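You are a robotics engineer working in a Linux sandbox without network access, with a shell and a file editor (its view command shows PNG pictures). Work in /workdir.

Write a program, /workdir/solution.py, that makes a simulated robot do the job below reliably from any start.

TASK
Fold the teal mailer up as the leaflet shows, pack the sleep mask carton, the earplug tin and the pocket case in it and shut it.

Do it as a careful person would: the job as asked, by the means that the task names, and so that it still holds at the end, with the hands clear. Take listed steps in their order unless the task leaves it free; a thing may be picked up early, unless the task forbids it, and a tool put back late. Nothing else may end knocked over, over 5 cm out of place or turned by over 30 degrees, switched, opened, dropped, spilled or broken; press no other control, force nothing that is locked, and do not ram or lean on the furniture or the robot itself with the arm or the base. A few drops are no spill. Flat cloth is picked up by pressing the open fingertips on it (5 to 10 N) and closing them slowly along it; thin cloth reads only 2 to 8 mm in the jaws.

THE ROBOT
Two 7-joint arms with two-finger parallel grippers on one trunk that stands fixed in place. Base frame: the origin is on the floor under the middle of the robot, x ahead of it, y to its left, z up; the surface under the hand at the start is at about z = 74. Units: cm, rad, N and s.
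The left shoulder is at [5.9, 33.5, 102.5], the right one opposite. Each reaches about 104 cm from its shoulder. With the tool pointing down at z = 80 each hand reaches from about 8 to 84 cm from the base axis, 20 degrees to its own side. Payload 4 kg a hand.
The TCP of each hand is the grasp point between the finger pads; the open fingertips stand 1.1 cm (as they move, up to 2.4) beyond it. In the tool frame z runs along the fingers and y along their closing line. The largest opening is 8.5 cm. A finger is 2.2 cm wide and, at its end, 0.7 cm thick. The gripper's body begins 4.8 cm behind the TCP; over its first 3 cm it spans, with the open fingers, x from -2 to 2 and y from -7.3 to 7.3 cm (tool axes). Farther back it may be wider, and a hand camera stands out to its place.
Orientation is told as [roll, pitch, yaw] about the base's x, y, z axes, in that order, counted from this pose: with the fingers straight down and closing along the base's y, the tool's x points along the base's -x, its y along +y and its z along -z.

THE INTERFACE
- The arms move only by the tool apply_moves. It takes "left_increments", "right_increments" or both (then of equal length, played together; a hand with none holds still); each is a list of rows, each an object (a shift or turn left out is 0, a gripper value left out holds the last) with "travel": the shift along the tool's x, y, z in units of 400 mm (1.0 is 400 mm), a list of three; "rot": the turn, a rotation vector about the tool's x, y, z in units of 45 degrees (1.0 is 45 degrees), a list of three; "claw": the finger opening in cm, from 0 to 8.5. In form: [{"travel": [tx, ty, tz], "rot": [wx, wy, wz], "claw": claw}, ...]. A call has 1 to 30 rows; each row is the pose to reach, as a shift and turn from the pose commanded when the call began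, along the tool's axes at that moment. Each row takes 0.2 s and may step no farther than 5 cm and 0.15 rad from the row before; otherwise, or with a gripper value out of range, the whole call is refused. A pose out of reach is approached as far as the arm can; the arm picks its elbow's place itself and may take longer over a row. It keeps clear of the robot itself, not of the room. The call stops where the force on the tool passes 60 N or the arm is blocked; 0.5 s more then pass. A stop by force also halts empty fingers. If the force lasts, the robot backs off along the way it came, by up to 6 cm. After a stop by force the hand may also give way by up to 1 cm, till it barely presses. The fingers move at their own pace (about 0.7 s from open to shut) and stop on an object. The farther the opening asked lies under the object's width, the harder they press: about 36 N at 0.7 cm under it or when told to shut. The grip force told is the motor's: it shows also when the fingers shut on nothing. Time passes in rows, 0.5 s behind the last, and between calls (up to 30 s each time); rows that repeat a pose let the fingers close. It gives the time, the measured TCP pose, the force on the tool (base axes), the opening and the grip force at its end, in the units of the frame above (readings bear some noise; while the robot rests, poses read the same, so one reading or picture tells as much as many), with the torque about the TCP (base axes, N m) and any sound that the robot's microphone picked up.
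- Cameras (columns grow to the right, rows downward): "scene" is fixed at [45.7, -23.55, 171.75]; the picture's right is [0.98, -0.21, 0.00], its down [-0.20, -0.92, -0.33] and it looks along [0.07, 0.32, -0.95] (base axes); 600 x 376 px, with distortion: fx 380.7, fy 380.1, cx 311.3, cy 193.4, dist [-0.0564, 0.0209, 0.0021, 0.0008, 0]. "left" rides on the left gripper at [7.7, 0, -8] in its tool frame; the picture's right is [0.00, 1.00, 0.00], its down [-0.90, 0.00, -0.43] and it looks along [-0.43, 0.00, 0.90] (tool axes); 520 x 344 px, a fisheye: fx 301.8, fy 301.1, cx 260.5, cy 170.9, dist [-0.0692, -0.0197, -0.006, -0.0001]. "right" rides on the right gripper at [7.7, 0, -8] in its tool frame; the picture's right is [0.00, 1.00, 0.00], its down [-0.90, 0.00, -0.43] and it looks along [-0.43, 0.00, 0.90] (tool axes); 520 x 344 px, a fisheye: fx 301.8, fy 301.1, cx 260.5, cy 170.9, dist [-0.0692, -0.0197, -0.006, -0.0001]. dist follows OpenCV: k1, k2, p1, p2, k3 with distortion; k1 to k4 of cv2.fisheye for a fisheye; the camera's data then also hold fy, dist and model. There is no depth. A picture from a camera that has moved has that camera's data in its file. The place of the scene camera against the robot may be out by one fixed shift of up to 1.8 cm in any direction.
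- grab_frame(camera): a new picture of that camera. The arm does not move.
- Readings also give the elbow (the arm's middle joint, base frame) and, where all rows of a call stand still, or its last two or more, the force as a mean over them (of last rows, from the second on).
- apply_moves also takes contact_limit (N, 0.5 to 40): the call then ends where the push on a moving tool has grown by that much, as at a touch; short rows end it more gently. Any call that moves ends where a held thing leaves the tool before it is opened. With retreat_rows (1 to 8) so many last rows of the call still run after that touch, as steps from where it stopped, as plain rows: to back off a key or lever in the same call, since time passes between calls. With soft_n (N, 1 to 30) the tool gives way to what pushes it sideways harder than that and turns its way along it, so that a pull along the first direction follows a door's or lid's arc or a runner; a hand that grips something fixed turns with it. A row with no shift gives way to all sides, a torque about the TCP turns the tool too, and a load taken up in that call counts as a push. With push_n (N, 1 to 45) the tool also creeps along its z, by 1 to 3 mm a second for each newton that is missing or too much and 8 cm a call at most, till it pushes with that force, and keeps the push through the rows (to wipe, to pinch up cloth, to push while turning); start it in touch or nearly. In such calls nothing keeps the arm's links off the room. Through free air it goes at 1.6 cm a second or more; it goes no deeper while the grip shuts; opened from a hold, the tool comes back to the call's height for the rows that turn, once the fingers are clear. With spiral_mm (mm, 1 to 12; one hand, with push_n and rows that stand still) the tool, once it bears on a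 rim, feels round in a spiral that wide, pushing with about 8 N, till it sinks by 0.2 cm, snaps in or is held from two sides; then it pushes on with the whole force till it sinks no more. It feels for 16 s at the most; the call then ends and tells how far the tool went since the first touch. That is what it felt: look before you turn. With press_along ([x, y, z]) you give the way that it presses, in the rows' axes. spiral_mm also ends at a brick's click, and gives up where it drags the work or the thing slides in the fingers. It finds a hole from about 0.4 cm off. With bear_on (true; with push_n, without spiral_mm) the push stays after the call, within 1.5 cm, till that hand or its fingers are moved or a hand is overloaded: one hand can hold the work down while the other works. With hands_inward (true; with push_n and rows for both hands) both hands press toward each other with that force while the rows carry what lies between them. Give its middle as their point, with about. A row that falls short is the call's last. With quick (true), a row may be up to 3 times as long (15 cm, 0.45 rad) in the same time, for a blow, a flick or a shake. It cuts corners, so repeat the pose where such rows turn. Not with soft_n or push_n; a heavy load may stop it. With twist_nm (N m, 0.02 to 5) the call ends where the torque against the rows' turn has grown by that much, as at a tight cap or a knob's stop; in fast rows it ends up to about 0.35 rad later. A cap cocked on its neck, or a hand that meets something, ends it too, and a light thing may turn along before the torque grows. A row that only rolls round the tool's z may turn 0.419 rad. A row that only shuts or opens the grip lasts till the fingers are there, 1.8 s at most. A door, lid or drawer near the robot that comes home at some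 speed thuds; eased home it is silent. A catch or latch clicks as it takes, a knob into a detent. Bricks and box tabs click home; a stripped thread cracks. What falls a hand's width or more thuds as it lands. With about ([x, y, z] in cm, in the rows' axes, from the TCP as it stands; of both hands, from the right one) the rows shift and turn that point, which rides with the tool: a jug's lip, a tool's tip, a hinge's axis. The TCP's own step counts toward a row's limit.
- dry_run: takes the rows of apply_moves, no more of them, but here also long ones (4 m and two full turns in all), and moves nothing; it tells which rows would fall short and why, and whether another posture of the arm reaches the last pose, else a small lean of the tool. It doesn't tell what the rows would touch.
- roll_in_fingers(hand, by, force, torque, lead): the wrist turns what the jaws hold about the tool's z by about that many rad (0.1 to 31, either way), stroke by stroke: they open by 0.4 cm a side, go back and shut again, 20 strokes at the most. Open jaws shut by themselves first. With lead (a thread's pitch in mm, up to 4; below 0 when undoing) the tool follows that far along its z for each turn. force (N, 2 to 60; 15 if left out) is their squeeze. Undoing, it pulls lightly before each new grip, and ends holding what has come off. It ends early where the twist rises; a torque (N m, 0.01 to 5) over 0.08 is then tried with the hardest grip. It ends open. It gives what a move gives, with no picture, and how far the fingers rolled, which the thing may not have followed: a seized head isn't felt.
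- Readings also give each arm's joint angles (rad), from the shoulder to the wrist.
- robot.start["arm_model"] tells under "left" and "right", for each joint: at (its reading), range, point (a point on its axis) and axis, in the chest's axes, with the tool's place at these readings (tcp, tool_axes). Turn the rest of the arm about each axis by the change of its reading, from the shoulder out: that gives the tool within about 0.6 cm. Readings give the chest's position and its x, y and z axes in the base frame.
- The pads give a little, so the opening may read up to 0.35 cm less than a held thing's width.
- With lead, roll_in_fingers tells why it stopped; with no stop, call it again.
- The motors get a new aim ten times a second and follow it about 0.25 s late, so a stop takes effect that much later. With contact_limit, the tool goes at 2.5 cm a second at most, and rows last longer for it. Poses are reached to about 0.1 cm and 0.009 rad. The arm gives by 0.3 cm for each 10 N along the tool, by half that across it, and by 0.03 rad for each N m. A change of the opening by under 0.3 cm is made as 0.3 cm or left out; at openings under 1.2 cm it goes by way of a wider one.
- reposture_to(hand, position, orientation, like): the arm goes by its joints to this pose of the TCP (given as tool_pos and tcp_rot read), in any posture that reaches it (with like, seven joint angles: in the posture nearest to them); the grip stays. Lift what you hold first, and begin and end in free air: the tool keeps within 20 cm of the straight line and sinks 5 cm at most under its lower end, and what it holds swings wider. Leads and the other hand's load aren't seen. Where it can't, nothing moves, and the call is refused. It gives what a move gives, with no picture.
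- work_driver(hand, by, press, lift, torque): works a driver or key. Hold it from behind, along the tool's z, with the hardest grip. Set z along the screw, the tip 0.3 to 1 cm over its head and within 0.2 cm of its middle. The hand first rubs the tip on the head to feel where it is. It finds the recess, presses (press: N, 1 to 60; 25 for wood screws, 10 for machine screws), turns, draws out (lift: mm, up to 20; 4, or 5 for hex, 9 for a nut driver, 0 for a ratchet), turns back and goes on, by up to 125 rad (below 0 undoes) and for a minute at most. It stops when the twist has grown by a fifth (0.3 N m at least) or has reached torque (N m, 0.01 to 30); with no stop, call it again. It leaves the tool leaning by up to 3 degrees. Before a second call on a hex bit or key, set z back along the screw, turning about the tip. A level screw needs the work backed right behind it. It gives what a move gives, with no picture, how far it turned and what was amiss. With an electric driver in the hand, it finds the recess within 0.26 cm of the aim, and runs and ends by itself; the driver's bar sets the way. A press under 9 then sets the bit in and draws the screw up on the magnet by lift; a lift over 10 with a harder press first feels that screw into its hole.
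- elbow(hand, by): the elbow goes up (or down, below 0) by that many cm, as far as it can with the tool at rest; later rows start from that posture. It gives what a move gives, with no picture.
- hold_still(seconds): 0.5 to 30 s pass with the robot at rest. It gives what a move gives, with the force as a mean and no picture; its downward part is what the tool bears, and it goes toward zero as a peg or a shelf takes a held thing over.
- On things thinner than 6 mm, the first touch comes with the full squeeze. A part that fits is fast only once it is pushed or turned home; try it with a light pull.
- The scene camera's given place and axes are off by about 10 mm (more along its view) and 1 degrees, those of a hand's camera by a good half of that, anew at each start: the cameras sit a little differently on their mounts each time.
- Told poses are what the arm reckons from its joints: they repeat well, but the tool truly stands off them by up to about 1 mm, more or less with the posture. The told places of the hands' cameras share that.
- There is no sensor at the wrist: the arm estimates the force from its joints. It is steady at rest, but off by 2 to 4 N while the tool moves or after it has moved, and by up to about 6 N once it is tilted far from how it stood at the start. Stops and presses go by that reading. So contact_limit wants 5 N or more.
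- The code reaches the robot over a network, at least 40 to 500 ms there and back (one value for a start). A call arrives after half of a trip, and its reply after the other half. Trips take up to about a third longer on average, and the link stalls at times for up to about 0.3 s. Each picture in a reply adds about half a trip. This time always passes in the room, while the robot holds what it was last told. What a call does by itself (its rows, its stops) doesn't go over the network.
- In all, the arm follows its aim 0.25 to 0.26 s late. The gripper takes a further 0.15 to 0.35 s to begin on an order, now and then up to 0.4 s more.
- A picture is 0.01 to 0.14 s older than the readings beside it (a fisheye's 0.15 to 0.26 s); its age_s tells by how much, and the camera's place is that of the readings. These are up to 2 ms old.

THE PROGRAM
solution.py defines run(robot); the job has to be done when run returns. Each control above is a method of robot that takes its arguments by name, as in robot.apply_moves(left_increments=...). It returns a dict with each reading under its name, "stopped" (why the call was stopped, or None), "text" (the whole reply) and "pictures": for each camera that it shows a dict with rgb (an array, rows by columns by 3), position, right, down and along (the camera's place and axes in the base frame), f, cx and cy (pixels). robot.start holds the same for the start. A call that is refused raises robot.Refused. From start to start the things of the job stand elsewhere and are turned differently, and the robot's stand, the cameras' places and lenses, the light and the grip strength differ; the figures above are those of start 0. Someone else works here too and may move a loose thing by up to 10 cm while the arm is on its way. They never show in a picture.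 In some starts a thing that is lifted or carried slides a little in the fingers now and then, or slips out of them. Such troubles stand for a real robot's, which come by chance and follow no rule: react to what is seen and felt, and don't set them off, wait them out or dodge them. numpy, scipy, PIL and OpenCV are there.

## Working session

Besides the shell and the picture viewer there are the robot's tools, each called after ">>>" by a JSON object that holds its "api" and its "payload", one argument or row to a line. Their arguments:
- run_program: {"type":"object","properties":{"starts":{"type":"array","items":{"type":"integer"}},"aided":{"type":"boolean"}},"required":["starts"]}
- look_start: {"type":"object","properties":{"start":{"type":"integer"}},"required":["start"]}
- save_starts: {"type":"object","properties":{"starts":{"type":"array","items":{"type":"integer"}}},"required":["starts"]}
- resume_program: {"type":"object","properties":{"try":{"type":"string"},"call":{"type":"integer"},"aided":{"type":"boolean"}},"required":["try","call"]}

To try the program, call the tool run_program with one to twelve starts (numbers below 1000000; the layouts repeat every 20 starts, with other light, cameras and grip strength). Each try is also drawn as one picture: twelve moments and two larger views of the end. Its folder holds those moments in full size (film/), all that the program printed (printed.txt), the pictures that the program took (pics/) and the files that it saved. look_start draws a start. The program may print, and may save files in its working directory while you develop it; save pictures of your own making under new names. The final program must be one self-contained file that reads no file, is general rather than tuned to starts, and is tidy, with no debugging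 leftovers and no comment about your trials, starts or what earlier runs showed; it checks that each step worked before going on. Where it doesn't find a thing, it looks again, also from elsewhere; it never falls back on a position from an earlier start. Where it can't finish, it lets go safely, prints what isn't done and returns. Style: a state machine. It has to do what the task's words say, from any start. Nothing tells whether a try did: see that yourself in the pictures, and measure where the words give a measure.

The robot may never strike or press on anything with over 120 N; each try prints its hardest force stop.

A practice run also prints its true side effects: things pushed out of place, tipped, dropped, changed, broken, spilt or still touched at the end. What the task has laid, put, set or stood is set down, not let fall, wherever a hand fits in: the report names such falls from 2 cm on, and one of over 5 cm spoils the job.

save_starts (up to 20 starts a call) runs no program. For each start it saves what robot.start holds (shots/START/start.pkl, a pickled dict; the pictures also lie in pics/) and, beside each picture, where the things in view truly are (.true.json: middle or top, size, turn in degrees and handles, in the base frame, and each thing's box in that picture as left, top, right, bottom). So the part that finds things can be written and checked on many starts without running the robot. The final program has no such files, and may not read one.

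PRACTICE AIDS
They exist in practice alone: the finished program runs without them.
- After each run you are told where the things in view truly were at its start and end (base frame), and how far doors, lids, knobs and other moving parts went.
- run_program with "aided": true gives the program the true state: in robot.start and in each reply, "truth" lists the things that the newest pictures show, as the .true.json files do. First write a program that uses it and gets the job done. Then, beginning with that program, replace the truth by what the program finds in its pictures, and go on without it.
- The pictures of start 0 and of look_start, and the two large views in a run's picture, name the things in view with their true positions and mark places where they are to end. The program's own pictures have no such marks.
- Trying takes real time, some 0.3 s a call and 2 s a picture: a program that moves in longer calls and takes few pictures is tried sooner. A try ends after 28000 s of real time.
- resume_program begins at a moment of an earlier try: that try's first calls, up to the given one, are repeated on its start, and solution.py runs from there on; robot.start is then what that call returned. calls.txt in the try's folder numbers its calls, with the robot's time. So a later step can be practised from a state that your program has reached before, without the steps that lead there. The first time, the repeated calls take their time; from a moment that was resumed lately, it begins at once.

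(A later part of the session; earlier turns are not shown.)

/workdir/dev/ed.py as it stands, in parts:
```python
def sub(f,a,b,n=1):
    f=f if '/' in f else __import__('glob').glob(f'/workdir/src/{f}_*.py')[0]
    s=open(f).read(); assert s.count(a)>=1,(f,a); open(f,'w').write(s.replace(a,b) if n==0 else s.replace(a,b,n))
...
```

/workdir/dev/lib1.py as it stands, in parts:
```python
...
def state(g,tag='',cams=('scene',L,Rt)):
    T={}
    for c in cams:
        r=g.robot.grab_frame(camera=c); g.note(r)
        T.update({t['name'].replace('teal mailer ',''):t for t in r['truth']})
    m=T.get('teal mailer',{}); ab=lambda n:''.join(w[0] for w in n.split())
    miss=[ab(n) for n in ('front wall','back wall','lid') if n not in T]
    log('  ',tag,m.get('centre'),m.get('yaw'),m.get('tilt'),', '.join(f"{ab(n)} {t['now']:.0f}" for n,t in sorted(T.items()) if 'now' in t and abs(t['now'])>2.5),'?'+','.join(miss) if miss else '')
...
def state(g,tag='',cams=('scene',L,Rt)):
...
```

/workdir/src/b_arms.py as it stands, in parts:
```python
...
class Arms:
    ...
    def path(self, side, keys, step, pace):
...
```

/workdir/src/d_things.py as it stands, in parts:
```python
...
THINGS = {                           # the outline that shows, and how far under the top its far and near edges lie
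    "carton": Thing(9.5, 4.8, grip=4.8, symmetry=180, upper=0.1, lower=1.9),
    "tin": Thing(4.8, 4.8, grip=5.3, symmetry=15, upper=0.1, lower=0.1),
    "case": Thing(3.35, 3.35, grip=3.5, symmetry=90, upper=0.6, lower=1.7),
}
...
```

```bash
cd /workdir; sed -n 330,570p src/f_job.py; cat src/z_run.py
```

```text
    def crease_back_wall(self):
        """The left hand pins the side flap; the right one folds the back wall far over, so that it stays up."""
        arms, frame = self.arms, self.frame
        waiting = behind_back_wall(frame, LID_RAISED, -19)
        arms.move(LEFT, frame.pose((0, 18.5, 16), tool(270, 0, 15)))
        self.press(LEFT, (0, 18.5), tool(270, 0, 15), 1.1, claw=8)
        arms.move(RIGHT, waiting._replace(p=waiting.p + 12 * UP), waiting)
        arms.move(RIGHT, *[behind_back_wall(frame, a) for a in sweep(LID_RAISED, 178, 6)], step=1.5)
        arms.move(RIGHT, *[behind_back_wall(frame, a) for a in sweep(170, 60, 10)], behind_back_wall(frame, 60, -19), step=2)
        self.unpress(LEFT)
        self.box.update({"front": 80, "back": 75, ("back ear", LEFT): -14, ("back ear", RIGHT): -14})
        self.look({"front": 20, "back": 50, "lid": 10, ("back ear", LEFT): 20, ("back ear", RIGHT): 20})
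        self.expect("back", 58)

    def fold_ears(self, side):
        """One hand holds the front wall upright while the other folds the two ears on its side."""
        back_ear, front_ear = ears(side)
        self.hold_at_working_place(-side)
        self.look({"back": 10}, [side])
        self.arms.move(side, self.frame.pose((3, 15 * side, 22), tool(90 * side, 0, 35 * side), 0))
        if self.box[back_ear] < 66:
            self.fold_flap(side, 1, (HALF_U + 0.3, EAR_V, 2.6), 3.8, self.box[back_ear], 168, 57 - 0.6 * SIDE_LEAN[side],
                           2.6 / np.tan(np.radians(self.box["back"])) - 0.3)
        if self.box[front_ear] < 66:
            self.fold_flap(side, -1, (HALF_U, EAR_V, 3.0), 3.6, self.box[front_ear], 162, 0)
        self.leave_front_wall(-side)
        self.box.update({back_ear: 80, front_ear: 80})
        self.look({"back": 12, "front": 10, back_ear: 110, front_ear: 110}, aheads=(8, -16))
        for ear in ears(side):
            self.expect(ear, 66)

    def lift_side_flap(self, side):
        """The holding hand tips the box, so that the other gets under the flat side flap and can raise it."""
        arms, frame, holder = self.arms, self.frame, -side
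        down, under = arms.goal[holder], under_side_flap(frame, side, 24)
        pivot = frame.world((0, holder * HALF_V, 0))
        tipped = [Pose(pivot + R @ (down.p - pivot), R @ down.R, None)
                  for R in (turn(frame.axes[:, 0], side * angle) for angle in sweep(0, 18, 3))]
        outside = under._replace(p=under.p - 3.9 * under.R[:, 2])
        arms.move(side, outside._replace(p=outside.p + 13 * UP), outside)
        arms.move(holder, *tipped)
        arms.move(side, under, step=1.5)
        arms.move(holder, *tipped[::-1])
        for stretch in ((24, 34), (34, 48), (48, 64), (64, 82)):
            arms.move(side, *[under_side_flap(frame, side, a) for a in sweep(*stretch, 4)[1:]], step=1, pace=0.06)

    def lock_side(self, side):
        """Squeeze the inner wall against the outer one until its tabs click into the floor's slots."""
        arms, frame = self.arms, self.frame
        arms.move(side, rolling(frame, side, 4.7, 5), rolling(frame, side, 4.7, 3.5), step=1)
        clicks = arms.clicks
        for opening, z in ((4.6, 1.6), (3.8, 1.0), (3.0, 0.8), (2.3, 0.8), (1.7, 0.8), (1.3, 0.8)):
            arms.move(side, astride_roll(frame, side, opening, z), step=0.5)
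        for opening in (0.95, 0.6, 0.3, 0, 0):
            arms.move(side, astride_roll(frame, side, opening, 0.7))
            arms.wait(3)
            if arms.opening(side) < 0.75:
                raise Trouble("the side wall is not between the jaws")
            if opening < 0.9 and arms.opening(side) < 1.1:
                arms.move(side, arms.shift(side, -UP), step=0.3)
                arms.wait(4)
                arms.move(side, arms.shift(side, UP))
            if arms.clicks > clicks:
                break
        else:
            raise Trouble("the tabs do not click home")
        arms.grip(side, 3)
        arms.move(side, arms.shift(side, 8 * UP))
        arms.move(side, frame.pose((0, side * 8.2, 8), tool(0), 0))
        arms.move(side, frame.pose((0, side * 8.2, 4.8), tool(0)), step=0.3)
        self.unpress(side)

    def roll_side(self, side):
        """Raise a side flap, roll it over the two ears and lock it. For the first side, hold the back wall upright."""
        arms, holder = self.arms, -side
        self.hold_at_working_place(holder, 14.0 if side == RIGHT else 10.0)
        self.look({"back": 10}, [side])
        frame = self.frame
        if self.box["outer", side] < 35:
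            self.lift_side_flap(side)
        else:
            arms.move(side, rolling(frame, side, 17, 22), rolling(frame, side, 17, 8), under_side_flap(frame, side, 82), step=2)
        arms.move(side, *[rolling(frame, side, *tip) for tip in ((8.2, 10.6), (6.5, 9.8), (5.2, 8.4), (4.7, 6.4))], step=1)
        self.peek("half")
        if side == RIGHT:
            self.leave_front_wall(holder)
            arms.move(holder, *[on_back_ear(frame, holder, self.box["back"], above, 4) for above in (11, 5, 0)])
            self.pinch(holder)
            arms.move(holder, *[on_back_ear(frame, holder, a) for a in sweep(self.box["back"], 95, 4)])
            arms.move(holder, on_back_ear(frame, holder, 91))
            self.peek("upright")
        self.box.update(zip(roll(side) + ears(side), (90, 93, 86, 90, 90)))
        self.lock_side(side)
        arms.grip(holder, 4)
        arms.move(holder, arms.shift(holder, -10 * arms.goal[holder].R[:, 2]))
        self.box.update(front=89, back=89)
        self.look({("outer", side): 20, "lid": 10})
        self.expect(("outer", side), 82)

    # ------------------------------------------------------------ states: packing

    def carry(self, name, *poses, **options):
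        """Move the right hand with a thing in its jaws. If it is lost, remember where."""
        arms = self.arms
        why = arms.move(RIGHT, *poses, carrying=True, **options)
        if abs(arms.opening(RIGHT) + 0.1 - THINGS[name].grip) > 0.45 or "left the tool" in (why or ""):
            self.places[name] = Place(*arms.point(RIGHT)[:2], self.places[name].yaw, TRAY_FLOOR + THICK)
            raise Trouble(f"the {name} is not in the jaws")
        return why

    def pick(self, name):
        """Hover over a thing until a picture shows it right between the jaws, then take it."""
        arms, width, frame = self.arms, THINGS[name].grip, grasp_frame(name, self.places)
        arms.move(RIGHT, on_thing(frame, name, (0, 0, 24), 8.5))
        for _ in range(5):
            arms.move(RIGHT, on_thing(frame, name, (0, 0, 10)))
            picture, place, aimed = self.shoot(RIGHT), self.places[name], frame
            place = find_thing([picture], name, place, 4, place.top) or find_thing([picture], name, place, 12, place.top)
            self.places[name] = place or self.places[name]
            frame = grasp_frame(name, self.places)
            if np.linalg.norm(frame.origin - aimed.origin) < 0.6 and abs(frame.yaw - aimed.yaw) < 25:
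                break
        foot = np.clip(self.places[name].top - THICK - 0.2, TRAY_FLOOR - 0.1 * self.tries, 3)
        arms.move(RIGHT, on_thing(frame, name, (0, 0, 7), width + 1.1), on_thing(frame, name, (0, 0, foot + 2.3)))
        arms.move(RIGHT, on_thing(frame, name, (0, 0, foot)), step=0.5, contact_limit=9)
        if frame.local(arms.point(RIGHT, open_tips(width)))[2] > foot + 1.4:
            raise Trouble(f"a finger has met something beside the {name}")
        arms.grip(RIGHT, width - 0.8)
        self.carry(name, on_thing(frame, name, (0, 0, 3)), step=1)
        return frame

    def pack(self, name):
        """Carry a thing round the upright lid and set it down on the box's middle line.

        The hand has room only there, so the carton goes on the floor and the other two go on top of it.
        """
        arms, (u, foot) = self.arms, PACKED_AT[name]
        arms.rest(LEFT)
        self.search(name)
        if self.in_box(name):
            del self.places[name]
            return
        self.move_box(float(np.clip(self.places[name].y + 23, self.box["y"], 26)))
        source, frame, entry = self.pick(name), self.frame, 0.0 if name == "carton" else u
        self.carry(name, on_thing(source, name, (0, 0, 8.5)),
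                   *[on_thing(frame, name, (*spot, 8.5)) for spot in ((-1.5, -22), (-1.5, -10), (entry, 0))], step=3)
        self.peek("over")
        for _ in range(3):
            if name == "carton":
                frame = self.aim_carton()
            self.carry(name, *[on_thing(frame, name, point) for point in (
                (entry, 0, 8.5), (entry, 0, foot + 0.9), (u, 0, foot + 0.6), (u, 0, CARD - 0.2))], step=0.5, contact_limit=9)
            if frame.local(arms.point(RIGHT))[2] < 5:
                break
            self.carry(name, on_thing(frame, name, (entry, 0, 8.5)))
            self.measure([self.shoot(RIGHT)], {})
            frame = self.frame
        else:
            self.carry(name, on_thing(frame, name, (-1.5, -22, 8.5)), on_thing(source, name, (0, 0, 8.5)))
            self.carry(name, on_thing(source, name, (0, 0, 0)), step=0.5, contact_limit=9)
            raise Trouble(f"the {name} does not go in")
        self.peek("down")
        arms.grip(RIGHT, THINGS[name].grip + 0.9)
        arms.move(RIGHT, arms.shift(RIGHT, 3 * UP), on_thing(frame, name, (0, 0, 14)), step=1.5)
        self.peek("inside")
        arms.move(RIGHT, on_thing(frame, name, (-3, -8, 26), 8.5))
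        del self.places[name]

    def aim_carton(self):
        """The carton has little room, so see how it sits in the jaws. Returns the box's frame, shifted to suit."""
        frame, foot = self.frame, self.arms.point(RIGHT, open_tips(THINGS["carton"].grip)) - 0.45 * UP
        held = find_thing([self.shoot(RIGHT)], "carton", foot, 2.5, foot[2] - TABLE + THICK)
        slid = (vec(held.x, held.y, 0) - foot) @ frame.axes[:, 0] if held else 0.0
        return Frame(*frame.world((-np.clip(slid, -0.8, 2.5), 0, 0))[:2], frame.yaw)

    # ------------------------------------------------------------ states: shutting

    def fold_wing(self, side):
        """One hand holds the lid's top edge while the other folds the wing on its side."""
        self.move_box(10.0)
        arms, frame, wing = self.arms, self.frame, ("wing", side)
        arms.move(side, frame.pose((6, 20 * side, 26), tool(90 * side, 0, 45 * side), 0))
        arms.move(-side, on_lid_edge(frame, -side, 13, 5), on_lid_edge(frame, -side, 0, 5))
        self.pinch(-side)
        self.fold_flap(side, 1, (HALF_U, LID_V, 13.0), 4.0, 0, 168, 64 - 0.6 * SIDE_LEAN[side])
        arms.move(side, arms.shift(side, 8 * UP))
        arms.grip(-side, 5)
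        arms.move(-side, on_lid_edge(frame, -side, 13, 5))
        self.box[wing] = 85
        self.look({wing: 85, "lid": 10})
        self.expect(wing, 78)

    def crease_tuck(self):
        """Pinch the tuck from the right, bend the lid far down and back, then the tuck."""
        arms, frame, lid, tuck = self.arms, self.frame, self.box["lid"], self.box["tuck"]
        arms.move(RIGHT, frame.pose((6, -22, 24), tool(-90, 0, -75), 4), frame.pose((6, -22, 22), tool(-180, 0, -85)),
                  on_tuck(frame, lid, tuck, -14), on_tuck(frame, lid, tuck))
        self.pinch(RIGHT)
        bends = ((lid, tuck), (42, 15), (80, 10), (42, 45), (42, 97), (42, 52))
        arms.move(RIGHT, *[on_tuck(frame, *b) for pair in zip(bends, bends[1:]) for b in sweep(*pair, 6)[1:]])
        arms.grip(RIGHT, 4)
        arms.move(RIGHT, on_tuck(frame, 42, 52, -18), frame.pose((-5, -18, 24), tool(-90, 0, -60), 8))
        self.box.update(lid=43, tuck=51)

    def shut_lid(self):
        """The left hand holds the box down; the right one steers the tuck in behind the front wall."""
        arms, frame, R = self.arms, self.frame, tool(180, 0, 60)

        def holding(v, z):
            return frame.pose((3.6, v, z), R, 0, (0, -0.7 * np.sign(R[2, 1]), 2.4))

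        arms.move(LEFT, holding(16, 20), holding(16, 14), holding(10, 8.5), holding(8.6, 7.2))
        arms.move(LEFT, holding(8.6, 5.5), step=0.4)
        if self.box["tuck"] < 35:
            self.crease_tuck()
        self.peek("creased")
        lid, tuck = self.box["lid"], self.box["tuck"]
        arms.move(RIGHT, frame.pose((-4, -4, 23), tool(-90, 0, -20), 8.5))
        if lid < 72:
            arms.move(RIGHT, cage(frame, lid, tuck, 4.8, 3, 3), cage(frame, lid, tuck, 4.8, 0.3, 0.6))
            bends = ((lid, tuck, 4.8, 0, 0.4), (58, 68, 4.8, 0, 0.4), (58, 82, 4.8, 0, 0.6), (51, 95, 4.8, 0, 0.6),
                     (45, 111, 4.8, 0, 0), (60, 110, 4.4, 0, 0), (70, 105, 3.2, 0, 0))
            for pair in zip(bends, bends[1:]):
                arms.move(RIGHT, *[cage(frame, *b) for b in sweep(*pair, 3)[1:]])
        arms.move(RIGHT, on_lid(frame, 70))
        arms.move(RIGHT, *[on_lid(frame, a) for a in (78, 85, 90, 93)], step=0.4)
        self.peek("shut")
        arms.move(RIGHT, on_lid(frame, 90, 8), step=0.6)
        self.unpress(LEFT)
        self.box.update(lid=90, tuck=88)
        self.look({"lid": 50})
        self.expect("lid", 83)
        arms.rest(*HAND)


def run(robot):
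    Job(robot).run()
```

```bash
cd /workdir; cat dev/harness.py dev/mock.py dev/mock_things.py dev/mk dev/lg dev/ed.py dev/x_base.py dev/vt.py dev/looks.py dev/kin.py
```

```text
import json, traceback, pickle, glob, os, time
np.set_printoptions(precision=1,suppress=True,linewidth=200)
def log(*a): open('log.txt','a').write(' '.join(str(x) for x in a)+'\n')
KEY={'front wall':'front','back wall':'back','lid':'lid','tuck flap':'tuck'}
for _s in HAND:
    for _a,_b in (('front ear','front ear'),('back ear','back ear'),('outer wall','outer'),('wall top','strip'),('inner wall','inner'),('lid wing','wing')):
        KEY[f'{HAND[_s]} {_a}']=(_b,_s)
NM={'carton':'sleep mask carton','tin':'earplug tin','case':'pocket case'}
def ab(k): return k[:2].upper() if isinstance(k,str) else HAND[k[1]][0]+''.join(w[0] for w in k[0].split())
class Wrapped:
    def __init__(s,robot): s.r=robot; s.start=robot.start; s.Refused=robot.Refused; s.n=0; s.T={}; s.all={}; s.last=robot.start
    def __getattr__(s,name):
        def f(**kw):
            r=getattr(s.r,name)(**kw); s.n+=1; s.last=r
            if 'left_elbow' in r: open('joints.txt','a').write(' '.join(f'{v:.2f}' for v in [s.n]+[x for h in ('left','right') for k in ('tool_pos','tcp_rot','elbow','joint angles') for x in r[h+'_'+k]])+'\n')
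            for t in r.get('truth') or []:
                if name=='grab_frame': s.T[t['name'].replace('teal mailer ','')]=t
            s.all.update(s.T)
            ex=[l[:200] for l in r['text'].split('\n') if not l.startswith(('left_','right_','chest','clock','left joints','right joints'))]
            ex=[l for l in ex if name!='grab_frame' or 'heard' in l]
            if ex and (r.get('stopped') or any('heard' in l or 'far as' in l for l in ex)): log('   !',s.n,ex)
            return r
        return f
class Dev(Job):
    def true_state(s):
        T=s.robot.T; st={KEY[n]:t['now'] for n,t in T.items() if n in KEY}
        if 'teal mailer' in T: m=T['teal mailer']; st.update(x=m['centre'][0],y=m['centre'][1],yaw=wrap(m['yaw']+90))
        return st
    def hands(s):
        F=s.frame
        return ' '.join(f"|{HAND[h][0]}{F.local(s.arms.point(h))} F{(s.arms.force(h)@F.axes).round(0)} o{s.arms.opening(h):.2f}" for h in HAND if F.local(s.arms.point(h))[2]<22)
    def peek(s,tag,cams=None):
        if not PEEK or not any(s.sname.startswith(p) for p in PEEK): return
        s.robot.T={}
        for c in cams or CAMS: s.arms.listen(s.robot.grab_frame(camera=c))
        t=s.true_state(); m=s.robot.T.get('teal mailer',{}); old=getattr(s,'seen',{})
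        log(f'  {s.robot.n} {tag}',s.hands(),m.get('centre'),round(t.get('yaw',0)),'t',m.get('tilt'),' '.join(f'{ab(k)}{v:.0f}' for k,v in t.items() if k not in POSE_KEYS and abs(v-old.get(k,0))>1.5),s.items() if s.sname.startswith('pack') else '')
        s.seen={**old,**{k:v for k,v in t.items() if abs(v-old.get(k,0))>1.5}}
    def shoot(s,side):
        p=super().shoot(side); p.n=s.robot.n; return p
    def measure(s,pictures,spans,**kw):
        prior=dict(s.box); t0=time.time(); sup=super().measure(pictures,spans,**kw); t=s.true_state()
        rec=dict(pics=[(p.n,p.side) for p in pictures],prior=prior,spans=spans,errors=dict(s.errors),truth=t,state=s.sname,fit=dict(s.box))
        pickle.dump(rec,open(f'look{s.robot.n:04d}.pkl','wb'))
        sh=sup
        keys=[k for k in t if k not in POSE_KEYS and (k in spans or abs(t[k]-s.box[k])>8)]
        log(f'  {s.robot.n} look',np.array([s.box[k] for k in POSE_KEYS]),'err',np.array([s.box[k]-t.get(k,np.nan) for k in POSE_KEYS]),f'sup {sh:.2f}',' '.join(f'{ab(k)} {s.box[k]:.0f}/{t[k]:.0f}' for k in keys))
        s.seen={**getattr(s,'seen',{}),**t}
        if TRUTH: s.box.update(t)
        s.robot.T={}
        return sup
    def look(s,*a,**k):
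        s.robot.T={}; return super().look(*a,**k)
    def item_err(s,name,p):
        t=s.robot.T.get(NM[name])
        if p is None or t is None: return f'{name} {p is not None}/{t is not None}'
        return f'{name}({p.x:.1f},{p.y:.1f}) e{np.array([p.x-t["centre"][0],p.y-t["centre"][1],wrap(p.yaw-t["yaw"],THINGS[name].symmetry),p.top+TABLE-t["foot_top_z"][1]])}'
    def locate(s,near):
        s.robot.T={}; CONTRAST.clear(); r=super().locate(near)
        log(f'  {s.robot.n} locate',*[s.item_err(n,s.places[n]) for n in THINGS if n in r],np.round(CONTRAST,2)*100); return r
    def items(s):
        return ' '.join(f'{n}{s.frame.local(t["centre"])}t{t["tilt"]}' for n in NM if (t:=s.robot.T.get(NM[n])))
    def pick(s,name):
        CONTRAST.clear(); r=super().pick(name); log(f'  {s.robot.n} picked',s.hands(),np.round(CONTRAST,2)*100); return r
    def step(s,name,subject,creases):
        s.sname=name; a=s.arms
        if 'clock' not in s.robot.last: a.note(s.robot.hold_still(seconds=0.5))
        keep={k:v for k,v in s.__dict__.items() if k not in ('robot','arms','pictures')}
        pickle.dump(dict(job=keep,arms=dict(base=a.base,goal=a.goal,clicks=a.clicks),n=s.robot.n,sig=sig(getattr(s.robot,'last',s.robot.start)),T=s.robot.all),open(f'ckpt{s.robot.n:04d}.pkl','wb'))
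        log(f'{s.robot.n} == {name} {subject} try{s.tries} t={a.reply["clock"]:.0f}')
        if name==STOP: raise SystemExit
        try: return super().step(name,subject,creases)
        except (Trouble,s.robot.Refused) as e:
            log('  TROUBLE',s.robot.n,str(e)[:200],[f'{f.name}:{f.lineno}' for f in traceback.extract_tb(e.__traceback__)][2:],s.hands())
            if HALT:
                for c in ('scene','left','right'): s.robot.grab_frame(camera=c)
                raise SystemExit
            raise
def sig(r): return (round(r['clock'],1),)+tuple(np.round(r['left_tool_pos']+r['right_tool_pos'],1))
class U(pickle.Unpickler):
    def find_class(s,m,n): return globals()[n] if n in ('Pose','Thing') else super().find_class(m,n)
_dump=pickle.dump
def plain(o):
    if isinstance(o,Pose): return ('POSE',)+tuple(o)
    if isinstance(o,Place): return ('PLACE',)+tuple(o)
    if isinstance(o,dict): return {k:plain(v) for k,v in o.items()}
    return o
def unplain(o):
    if isinstance(o,tuple) and len(o)==4 and isinstance(o[0],str) and o[0]=='POSE': return Pose(*o[1:])
    if isinstance(o,tuple) and len(o)==5 and isinstance(o[0],str) and o[0]=='PLACE': return Place(*o[1:])
    if isinstance(o,dict): return {k:unplain(v) for k,v in o.items()}
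    return o
class pickle:
    import pickle as P
    dump=staticmethod(lambda o,f: _dump(plain(o),f))
    load=staticmethod(lambda f: unplain(pickle.P.load(f)))
def run(robot):
    try:
        job=Dev(Wrapped(robot))
        if robot.start['clock']>1:
            me=np.array(sig(robot.start)); best=None
            for f in sorted(glob.glob('/workdir/runs/*/ckpt*.pkl'))[::-1][:400]:
                c=pickle.load(open(f,'rb')); d=np.abs(np.array(c['sig'])-me); d=d[1:].max()+0.02*d[0]
                if best is None or d<best[0]: best=(d,c,f)
            d,c,f=best; log('resume',f,round(d,2))
            job.__dict__.update(c['job']); job.arms.__dict__.update(c['arms']); job.robot.n=c['n']; job.robot.all=c['T']
            for h in HAND:
                if np.array_equal(job.arms.base[h].p,job.arms.goal[h].p): job.arms.goal[h]=job.arms.base[h]
        job.run(); log(job.robot.n,'end',job.arms.reply['clock'])
    except SystemExit: pass
    except Exception: log(traceback.format_exc()[-900:])
import sys,os,json,glob
import warnings; warnings.simplefilter("ignore")
sys.path.insert(0,'/workdir/dev')
from kin import ARM,track
G=[0.0,0.0]
src=''.join(open(f).read() for f in sorted(glob.glob('/workdir/src/[a-f]_*.py')))
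exec(compile(src,'src','exec'))
def segd(a,b,c,d):
    t=np.linspace(0,1,6)[:,None]; return np.linalg.norm((a+(b-a)*t)[:,None]-(c+(d-c)*t)[None],axis=2).min()
class Mock:
    class Refused(Exception): pass
    def __init__(s):
        s.P={h:Arms.HOME[h][:2] for h in HAND}; s.o={1:8.5,-1:8.5}; s.t=0; s.n=0; s.trace=[]; s.q={}; s.state=''
        for h in HAND: s.q[h]=ARM[HAND[h]].ik(*s.P[h],Arms.POSTURE[h])[0]
        s.start=s.reply()
    def reply(s):
        r=dict(stopped=None,text='heard: click',clock=s.t); s.n+=1
        for h,n in HAND.items():
            r[n+'_tool_pos']=list(s.P[h][0]); r[n+'_tcp_rot']=list(Rotation.from_matrix(s.P[h][1]@FINGERS_DOWN).as_euler('xyz')); r[n+'_opening']=max(s.o[h],0.9 if s.state.startswith('roll') and h==int(s.state[9:]) else THINGS[s.state[4:]].grip if s.state.startswith('pack') and 0<s.o[h]!=4 else 0.27); r[n+'_force']=[0,0,15]
            r[n+'_elbow']=ARM[n].fk(s.q[h])[2][3]
        return r
    def apply_moves(s,**kw):
        n=0; base=dict(s.P)
        for i in range(30):
            err={1:0,-1:0}
            for h,nm in HAND.items():
                rows=kw.get(nm+'_increments')
                if not rows or i>=len(rows): continue
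                assert len(rows)<=30; r=rows[i]; p,R=base[h]; n=i+1
                q=p+R@np.array(r['travel'])*40; Q=R@Rotation.from_rotvec(np.array(r['rot'])*np.pi/4).as_matrix()
                assert np.linalg.norm(q-s.P[h][0])<=5 and Rotation.from_matrix(s.P[h][1].T@Q).magnitude()<=0.15,(q-s.P[h][0],Rotation.from_matrix(s.P[h][1].T@Q).magnitude())
                s.P[h]=(q,Q); s.o[h]=r.get('claw',s.o[h])
                s.q[h],err[h],_=track(ARM[nm],q,Q,s.q[h],*G)
            if n==i+1: s.trace.append((s.state,dict(s.P),dict(s.q),err,s.n))
        s.t+=0.2*n+0.7; return s.reply()
    def reposture_to(s,hand,position,orientation,like):
        h=1 if hand=='left' else -1; R=Rotation.from_euler('xyz',orientation).as_matrix()@FINGERS_DOWN
        s.P[h]=(np.array(position),R); s.q[h]=ARM[hand].ik(*s.P[h],like)[0]; return s.reply()
    def hold_still(s,seconds): s.t+=seconds; return s.reply()
class M(Job):
    def shoot(s,side): return None
    def measure(s,*a,**k): pass
    def peek(s,*a): pass
    def step(s,st,a,b): s.robot.state=st+''.join(map(str,a)); return super().step(st,a,b)
    def verify(s,*a,**k): pass
def layout(n):
    T={}
    for f in glob.glob(f'/workdir/shots/{n}/pics/*.true.json'):
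        d=json.load(open(f)); d=d if isinstance(d,list) else d.get('things',d)
        T.update({t['name']:t for t in d})
    return T
def one(arg):
    n,edge=arg; T=layout(n); m=T['teal mailer']
    r=Mock(); j=M(r); j.box.update(x=m['centre'][0],y=m['centre'][1],yaw=wrap(m['yaw']+90)); j.edge=edge or float(np.clip(m['centre'][0]-16,19,32))
    t=T.get('order tray') or T['earplug tin']; F=Frame(*t['centre'][:2],t['yaw']+(0 if 'order tray' in T else 10))
    j.tray=F.world([(7*a,12*b,0) for k in np.linspace(-1,1,25) for a,b in ((k,1),(k,-1),(1,k),(-1,k))])[:,:2]
    if os.path.exists('/workdir/dev/mock_things.py'): exec(open('/workdir/dev/mock_things.py').read(),globals(),locals())
    j.state=2; j.run(); W={}
    if len(sys.argv)>2:
        np.set_printoptions(precision=1,suppress=True,linewidth=200); last=None
        for i,(st,P,q,err,k) in enumerate(r.trace):
            if st==sys.argv[2] and (i+1==len(r.trace) or r.trace[i+1][4]!=k): print(k,P[1][0],ARM['left'].fk(q[1])[2][3],q[1],round(err[1],1),'|',P[-1][0],ARM['right'].fk(q[-1])[2][3])
    for st,P,q,err,k in r.trace:
        J={h:np.vstack([ARM[HAND[h]].fk(q[h])[2],P[h][0]-6*P[h][1][:,2]]) for h in HAND}
        links={h:[(J[h][a],J[h][b]) for a,b in ((1,3),(3,5),(5,7))] for h in HAND}
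        d=[segd(*a,*b) for a in links[1] for b in links[-1]]
        W.setdefault(st,[]).append([err[1],err[-1],max(J[1][3][1],J[1][5][1]),min(d[:-1]),d[-1],q[1][3],q[-1][3],k])
    out=f'{n} e{j.edge:.0f} end({j.box["x"]:.0f},{j.box["y"]:.0f}) t{r.t:.0f}:'
    for st,a in W.items():
        a=np.array(a); f=[]
        if a[:,0].max()>0.1: f.append(f'Lerr{a[:,0].max():.1f}@{a[a[:,0].argmax(),7]-a[0,7]:.0f}')
        if a[:,1].max()>0.1: f.append(f'Rerr{a[:,1].max():.1f}@{a[a[:,1].argmax(),7]-a[0,7]:.0f}')
        if a[:,2].max()>59: f.append(f'y{a[:,2].max():.0f}@{a[a[:,2].argmax(),7]-a[0,7]:.0f}')
        if a[:,3].min()<15: f.append(f'arms{a[:,3].min():.0f}@{a[a[:,3].argmin(),7]-a[0,7]:.0f}')
        if a[:,5].max()>2.47: f.append(f'Lq4={a[:,5].max():.2f}')
        if f: out+=f' [{st} '+' '.join(f)+']'
    return out
if __name__=='__main__':
    from multiprocessing import Pool
    ns=eval(sys.argv[1]) if len(sys.argv)>1 else range(20)
    E={0:32,1:22,2:22,3:32,4:22,5:27,6:19,8:22,9:27}
    with Pool(os.cpu_count()) as p:
        for o in p.imap(one,[(n,E.get(n)) for n in ns]): print(o,flush=True)

NM={'carton':'sleep mask carton','tin':'earplug tin','case':'pocket case'}
j.places={k:Place(*T[v]['centre'][:2],T[v]['yaw'],2.2) for k,v in NM.items() if v in T}
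if len(j.places)<3: print(n,'missing',j.places.keys())
for k in NM: j.places.setdefault(k,Place(*t['centre'][:2],0,2.2))
globals()['find_thing']=(lambda j: lambda pics,name,near,within,*a,**k: j.places[name] if within>3 else None)(j)
j.check_held=lambda *a:None; j.note_inside=lambda *a:None
#!/bin/bash
# usage: mk 'PEEK=[..]; ...'
cd /workdir; cat src/[a-f]_*.py > solution.py
echo "TRUTH=True; HALT=True; STOP=None; PEEK=[]; CAMS=('scene','left','right'); $1" >> solution.py
cat dev/harness.py >> solution.py; [ -n "$2" ] && cat $2 >> solution.py
python3 -c "import ast;ast.parse(open('solution.py').read())"
#!/bin/bash
cd /workdir; for D in $(ls -d runs/* | tail -${1:-1}); do echo $D; cat $D/log.txt; tail -${2:-5} $D/printed.txt 2>/dev/null | cut -c1-250; done; date
def sub(f,a,b,n=1):
    f=f if '/' in f else __import__('glob').glob(f'/workdir/src/{f}_*.py')[0]
    s=open(f).read(); assert s.count(a)>=1,(f,a); open(f,'w').write(s.replace(a,b) if n==0 else s.replace(a,b,n))
def between(f,a,b,new):
    f=f if '/' in f else __import__('glob').glob(f'/workdir/src/{f}_*.py')[0]
    s=open(f).read(); i=s.index(a); j=s.index(b,i+1); open(f,'w').write(s[:i]+new+s[j:])

def fine(job,tag,cam='right',keys=(('outer',-1),('strip',-1),('inner',-1))):
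    job.robot.T={}; job.robot.grab_frame(camera=cam); t=job.true_state()
    o,s,i=[t.get(k,np.nan) for k in keys]; r=np.radians
    v=8.83+6.3*np.cos(r(o))+0.7*np.cos(r(o+s))+6.405*np.cos(r(o+s+i)); z=0.135+6.3*np.sin(r(o))+0.7*np.sin(r(o+s))+6.405*np.sin(r(o+s+i))
    log(f'  {job.robot.n} {tag}',job.hands(),f'{o:.1f} {s:.1f} {i:.1f} tab v {v:.2f} z {z:.2f}')
def run(robot):
    try:
        job=Dev(Wrapped(robot)); c=pickle.load(open(CK,'rb')); job.__dict__.update(c['job']); job.robot.n=N0; job.robot.all=c['T']
        main(job,job.arms,job.frame)
    except Exception: log(traceback.format_exc()[-900:])
import sys,glob,json,time
exec(''.join(open(f'/workdir/src/{f}.py').read() for f in ('a_head','b_arms','c_vision')))
np.set_printoptions(precision=2,suppress=True,linewidth=200)
def loadpic(f,err=None):
    d=json.load(open(f[:-4]+'.json')); d['rgb']=cv2.imread(f)[:,:,::-1]; s=1 if 'left' in f.split('/')[-1] else -1
    p=Picture(s,d,np.zeros(6) if err is None else np.array(err[s])); p.file=f; return p
def draw(p,state,edges=True):
    im=np.clip((p.rgb[:,:,::-1]/p.white)**0.8*215,0,255).astype('u1').copy(); pl=place_panels(state)
    for n,(R,t) in pl.items():
        P=outline_samples(n,0.35)[0]@R.T+t; v=~hidden(P,p.position,pl)
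        for q in p.project(P[v]): cv2.circle(im,(int(round(q[0])),int(round(q[1]))),0,(0,0,255),-1)
    if edges:
        for n,face,px,ac,found in match_edges(p,pl,3):
            for q,f in zip(px,found): cv2.circle(im,(int(round(q[0])),int(round(q[1]))),1,(0,255,255) if f else (255,0,255),-1)
    cv2.putText(im,p.file.split('/')[-1][:-4],(4,14),0,0.5,(0,255,255),1)
    return im
def sheet(ims,cols,out='/tmp/m.png',sc=1):
    ims=list(ims)
    while len(ims)%cols: ims.append(np.zeros_like(ims[0]))
    im=np.vstack([np.hstack(ims[i:i+cols]) for i in range(0,len(ims),cols)])
    cv2.imwrite(out,im if sc==1 else cv2.resize(im,None,fx=sc,fy=sc,interpolation=cv2.INTER_AREA))
exec(open('/workdir/dev/vt.py').read())
import pickle,os
def ab(k): return k[:2].upper() if isinstance(k,str) else HAND[k[1]][0]+''.join(w[0] for w in k[0].split())
def records(pat):
    for f in sorted(glob.glob(f'/workdir/runs/{pat}/look*.pkl')):
        r=pickle.load(open(f,'rb')); r['file']=f; yield r
def pics(r):
    D=os.path.dirname(r['file']); calls=[l.split() for l in open(D+'/calls.txt') if l[0].isdigit()]
    F=[f for f in sorted(glob.glob(D+'/pics/*.png')) if not os.path.basename(f).startswith('000')]
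    G=[int(c[0]) for c in calls if c[-1]=='grab_frame']
    assert len(F)==len(G),(len(F),len(G),D)
    return [loadpic(F[G.index(n)],r['errors']) for n,s in r['pics']]
import numpy as np
from scipy.spatial.transform import Rotation as Rot
from geo import load
def rodr(a,t):
    K=np.array([[0,-a[2],a[1]],[a[2],0,-a[0]],[-a[1],a[0],0]]); return np.eye(3)+np.sin(t)*K+(1-np.cos(t))*K@K
class Arm:
    def __init__(s,m,chest):
        s.at=np.array(m['at']); s.lim=np.array(m['range']); s.pt=np.array(m['point'])+chest
        s.ax=np.array(m['axis']); s.ax/=np.linalg.norm(s.ax,axis=1)[:,None]; s.tcp=np.array(m['tcp'])+chest; s.R=np.array(m['tool_axes']).T
    def fk(s,q):
        R=np.eye(3); t=np.zeros(3); P=[];A=[]
        for i in range(7):
            P.append(R@s.pt[i]+t); A.append(R@s.ax[i])
            Q=rodr(s.ax[i],q[i]-s.at[i]); t=t+R@(s.pt[i]-Q@s.pt[i]); R=R@Q
        return R@s.tcp+t,R@s.R,np.array(P),np.array(A)
    def ik(s,p,R,q0,n=60,pref=None,clip=True):
        q=np.array(q0,float)
        for k in range(n):
            t,Q,P,A=s.fk(q)
            e=np.r_[(p-t)/30,Rot.from_matrix(R@Q.T).as_rotvec()]
            J=np.vstack([np.cross(A,t-P).T/30,A.T])
            Ji=J.T@np.linalg.inv(J@J.T+1e-4*np.eye(6)); d=Ji@e
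            if pref is not None: d+=(np.eye(7)-Ji@J)@(pref(q))*(k<n-8)
            elif np.linalg.norm(e)<1e-4: break
            q+=d*min(1,0.4/max(abs(d).max(),1e-9))
            if clip: q=np.clip(q,s.lim[:,0],s.lim[:,1])
        t,Q,P,A=s.fk(q)
        return q,np.linalg.norm(p-t)+30*Rot.from_matrix(R@Q.T).magnitude(),P
S=load(0); ARM={h:Arm(S['arm_model'][h],np.array(S['chest position'])) for h in ('left','right')}
def track(A,p,R,q0,g=0.0,gu=0.0,W=None,n=12):
    q=np.array(q0,float); lo,hi=A.lim[:,0],A.lim[:,1]; W=np.ones(7) if W is None else np.array(W,float)
    for k in range(n):
        t,Q,P,X=A.fk(q); e=np.r_[(p-t)/30,Rot.from_matrix(R@Q.T).as_rotvec()]
        if k and np.linalg.norm(e)<2e-4: break
        J=np.vstack([np.cross(X,t-P).T/30,X.T]); w=W.copy()
        for _ in range(3):
            Ji=(w[:,None]*J.T)@np.linalg.inv((J*w)@J.T+1e-5*np.eye(6)); d=Ji@e
            if k==0:
                up=np.r_[np.cross(X[:3],P[3]-P[:3])[:,2]/30,0,0,0,0]; x=(q-(lo+hi)/2)/((hi-lo)/2)
                d=d+(np.eye(7)-Ji@J)@(w*(-g*x**3+gu*up))
            bad=((q+d>hi)|(q+d<lo))&(w>1e-3)
            if not bad.any(): break
            w[bad]=1e-4
        q=np.clip(q+d*min(1,0.4/max(abs(d).max(),1e-9)),lo,hi)
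    t,Q,P,X=A.fk(q)
    return q,np.linalg.norm(p-t)+30*Rot.from_matrix(R@Q.T).magnitude(),P
```

```bash
cd /workdir; python3 - <<'E'
exec(open('dev/ed.py').read())
sub('dev/mock.py',"0<s.o[h]!=4 else 0.27","(abs(s.o[h]-THINGS[s.state[4:]].grip+0.8)<1e-6 and h==-1) else 0.27")
E
nproc; time python3 dev/mock.py | grep -v "is folded"
```

```text
2
0 e32 end(47,10) t633: [roll_side1 y59@7]
1 e22 end(45,10) t647: [square_up y59@3] [roll_side1 y59@9]
2 e22 end(45,10) t670: [roll_side1 y59@9]
3 e32 end(47,10) t659: [roll_side1 y59@7]
4 e22 end(45,10) t636: [roll_side1 y59@9]
5 e27 end(45,10) t654: [roll_side1 y59@9]
6 e19 end(45,13) t669: [square_up y62@3] [raise_front_wall arms13@11] [fold_ears1 y65@9] [roll_side1 y62@7]
7 e27 end(45,10) t637: [roll_side1 y59@9]
8 e22 end(45,10) t632: [roll_side1 y59@9]
9 e27 end(45,10) t661: [fold_ears1 y61@9] [roll_side1 y59@9]
10 e32 end(47,15) t691: [square_up y59@9] [raise_front_wall y59@0 arms15@11] [raise_back_wall y59@0] [crease_back_wall y59@0] [fold_ears1 y66@9] [fold_ears-1 y59@17] [roll_side-1 y59@40] [roll_side1 y64@7] [shut_lid y60@3]
11 e32 end(47,10) t624: [roll_side1 y59@7]
12 e24 end(45,10) t663: [roll_side1 y59@9]
13 e28 end(45,10) t676: [square_up y64@3] [roll_side1 y59@9]
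14 e32 end(47,10) t644: [roll_side1 y59@7]
15 e23 end(45,10) t662: [raise_back_wall Lerr3.8@19 y68@18] [crease_back_wall Lerr34.6@0 y67@0] [roll_side1 y59@9]
16 e24 end(45,10) t644: [roll_side1 y59@9]
17 e28 end(45,10) t678: [roll_side1 y59@9]
18 e21 end(45,10) t630: [roll_side1 y59@9]
19 e26 end(45,10) t628: [roll_side1 y59@9]
real	0m31.333s
user	1m1.756s
sys	0m0.072s
```

```bash
cd /workdir; python3 dev/mock.py "[15]" raise_back_wall | cut -c1-150; python3 dev/mock.py "[5]" raise_back_wall | cut -c1-150; python3 -c "
import sys; sys.path.insert(0,'dev')
from kin import *
print(ARM['left'].lim.round(2).tolist())"
```

```text
15 e23 end(45,10) t662: [raise_back_wall Lerr3.8@19 y68@18] [crease_back_wall Lerr34.6@0 y67@0] [roll_side1 y59@9]
The mailer is folded, packed and shut.
33 [ 41.  50. 102.] [ 14.3  37.3 143.5] [-0.4  0.2  0.   1.7 -0.   1.2  2. ] 0.0 | [ 43. -38. 102.] [ 13.5 -36.9 143.7]
36 [32.1 18.7 84.1] [ 20.1  32.2 142.1] [ 0.1  0.3 -0.1  2.4 -0.8  0.5 -1. ] 0.0 | [ 43. -38. 102.] [ 13.5 -36.9 143.7]
37 [32.4 18.7 79.4] [ 26.9  34.1 139. ] [-0.   0.5 -0.2  2.4 -1.   0.3 -0.7] 0.0 | [ 43. -38. 102.] [ 13.5 -36.9 143.7]
38 [32.4 18.7 79.4] [ 26.9  34.1 139. ] [-0.   0.5 -0.2  2.4 -1.   0.3 -0.7] 0.0 | [ 43. -38. 102.] [ 13.5 -36.9 143.7]
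39 [32.4 18.7 79.4] [ 26.9  34.1 139. ] [-0.   0.5 -0.2  2.4 -1.   0.3 -0.7] 0 | [50.4 -7.  80.4] [ 38.8 -59.1 106.4]
40 [32.4 18.7 94.9] [ 11.3  34.1 144.2] [-0.1  0.1 -0.   2.3 -0.7  0.9 -1. ] 0.0 | [50.4 -7.  80.4] [ 38.8 -59.1 106.4]
41 [32.4 18.7 94.9] [ 11.3  34.1 144.2] [-0.1  0.1 -0.   2.3 -0.7  0.9 -1. ] 0 | [50.6  7.  80.4] [ 44.1 -50.8 100.8]
42 [32.4 18.7 79.4] [ 27.   35.  138.9] [-0.1  0.5 -0.3  2.4 -1.   0.3 -0.8] 0.0 | [50.6  7.  80.4] [ 44.1 -50.8 100.8]
43 [32.4 18.7 79.4] [ 27.   35.  138.9] [-0.1  0.5 -0.3  2.4 -1.   0.3 -0.8] 0.0 | [50.6  7.  80.4] [ 44.1 -50.8 100.8]
44 [32.4 18.7 89.4] [ 14.1  32.1 143.8] [ 0.2  0.2  0.   2.3 -0.6  0.7 -1.2] 0.0 | [50.6  7.  80.4] [ 44.1 -50.8 100.8]
45 [37.5 16.3 78. ] [ 32.9  44.8 132.7] [-0.4  0.8 -0.8  2.4 -1.4 -0.3 -0.4] 0.0 | [50.6  7.  80.4] [ 44.1 -50.8 100.8]
46 [37.5 16.3 76.2] [ 35.3  46.4 129.6] [-0.4  0.9 -0.9  2.4 -1.2 -0.4 -0.5] 0.0 | [50.6  7.  80.4] [ 44.1 -50.8 100.8]
47 [37.5 16.3 76.2] [ 35.3  46.4 129.6] [-0.4  0.9 -0.9  2.4 -1.2 -0.4 -0.5] 0 | [44.3  7.3 83.8] [ 44.8 -48.9 106.1]
49 [37.5 16.3 76.2] [ 35.3  46.4 129.6] [-0.4  0.9 -0.9  2.4 -1.2 -0.4 -0.5] 0 | [50.4 -7.  80.4] [ 36.6 -61.9 100.9]
50 [37.5 16.3 78.7] [ 31.7  43.7 134. ] [-0.4  0.7 -0.8  2.4 -1.4 -0.2 -0.3] 0.0 | [50.4 -7.  80.4] [ 36.6 -61.9 100.9]
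51 [34.2 26.3 99.2] [ 29.1  68.  106.5] [-0.9  1.5 -2.5  2.3 -2.1 -1.6  2.8] 0.0 | [33.5  0.5 98.9] [ 10.5 -34.7 144.3]
52 [33.5 28.4 98.9] [39.2 58.6 98.7] [-0.6  1.7 -3.   2.3 -2.2 -2.   3.1] 3.8 | [33.5  0.5 98.9] [ 10.5 -34.7 144.3]
5 e27 end(45,10) t654: [roll_side1 y59@9]
The mailer is folded, packed and shut.
45 [ 41.  50. 102.] [ 14.3  37.2 143.5] [-0.4  0.2  0.1  1.7 -0.   1.2  2. ] 0.0 | [ 43. -38. 102.] [ 13.5 -36.9 143.7]
48 [36.3 18.1 84.1] [ 22.2  30.7 141.3] [ 0.2  0.4  0.   2.3 -0.7  0.5 -1. ] 0.0 | [ 43. -38. 102.] [ 13.5 -36.9 143.7]
49 [36.6 18.1 79.4] [ 27.7  31.7 138.5] [ 0.1  0.5 -0.1  2.3 -0.9  0.4 -0.8] 0.0 | [ 43. -38. 102.] [ 13.5 -36.9 143.7]
50 [36.6 18.1 79.4] [ 27.7  31.7 138.5] [ 0.1  0.5 -0.1  2.3 -0.9  0.4 -0.8] 0.0 | [ 43. -38. 102.] [ 13.5 -36.9 143.7]
51 [36.6 18.1 79.4] [ 27.7  31.7 138.5] [ 0.1  0.5 -0.1  2.3 -0.9  0.4 -0.8] 0 | [55.  -7.3 80.4] [ 41.  -55.6 108.4]
52 [36.6 18.1 94.9] [ 14.7  33.6 143.7] [-0.   0.2  0.1  2.2 -0.7  0.9 -1. ] 0.0 | [55.  -7.3 80.4] [ 41.  -55.6 108.4]
53 [36.6 18.1 94.9] [ 14.7  33.6 143.7] [-0.   0.2  0.1  2.2 -0.7  0.9 -1. ] 0 | [55.   6.7 80.4] [ 45.5 -47.2 105.2]
54 [36.6 18.1 79.4] [ 27.9  32.4 138.4] [ 0.1  0.5 -0.1  2.3 -0.9  0.4 -0.9] 0.0 | [55.   6.7 80.4] [ 45.5 -47.2 105.2]
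55 [36.6 18.1 79.4] [ 27.9  32.4 138.4] [ 0.1  0.5 -0.1  2.3 -0.9  0.4 -0.9] 0.0 | [55.   6.7 80.4] [ 45.5 -47.2 105.2]
56 [36.6 18.1 89.4] [ 17.1  31.  143. ] [ 0.2  0.3  0.1  2.2 -0.6  0.7 -1.2] 0.0 | [55.   6.7 80.4] [ 45.5 -47.2 105.2]
57 [41.8 15.8 78. ] [ 30.9  34.6 136.4] [-0.   0.6 -0.3  2.3 -1.1  0.1 -0.7] 0.0 | [55.   6.7 80.4] [ 45.5 -47.2 105.2]
58 [41.8 15.8 76.2] [ 33.6  38.  133.9] [-0.2  0.7 -0.5  2.3 -1.2 -0.  -0.6] 0.0 | [55.   6.7 80.4] [ 45.5 -47.2 105.2]
59 [41.8 15.8 76.2] [ 33.6  38.  133.9] [-0.2  0.7 -0.5  2.3 -1.2 -0.  -0.6] 0 | [48.7  6.9 83.8] [ 45.3 -47.7 105.9]
61 [41.8 15.8 76.2] [ 33.6  38.  133.9] [-0.2  0.7 -0.5  2.3 -1.2 -0.  -0.6] 0 | [55.  -7.3 80.4] [ 38.5 -59.7 101.7]
62 [41.8 15.8 78.7] [ 29.9  33.4 137.1] [ 0.   0.6 -0.3  2.3 -1.1  0.2 -0.7] 0.0 | [55.  -7.3 80.4] [ 38.5 -59.7 101.7]
63 [38.5 25.9 99.2] [  8.2  33.5 144.5] [ 0.   0.   0.4  2.2 -0.8  1.   2.1] 0.0 | [37.8  0.1 98.9] [ 13.9 -34.9 143.8]
64 [37.8 28.  98.9] [  9.3  33.8 144.4] [-0.1  0.1  0.4  2.2 -0.8  1.1  2.8] 0.0 | [37.8  0.1 98.9] [ 13.9 -34.9 143.8]
[[-3.05, 3.05], [-2.2, 2.2], [-3.05, 3.05], [0.03, 2.53], [-3.05, 3.05], [-2.04, 2.04], [-3.05, 3.05]]
```

```bash
cd /workdir; dev/mk "PEEK=[]; STOP=None; TRUTH=False; HALT=False; CAMS=('left','right')"
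```

```text
(no output)
```

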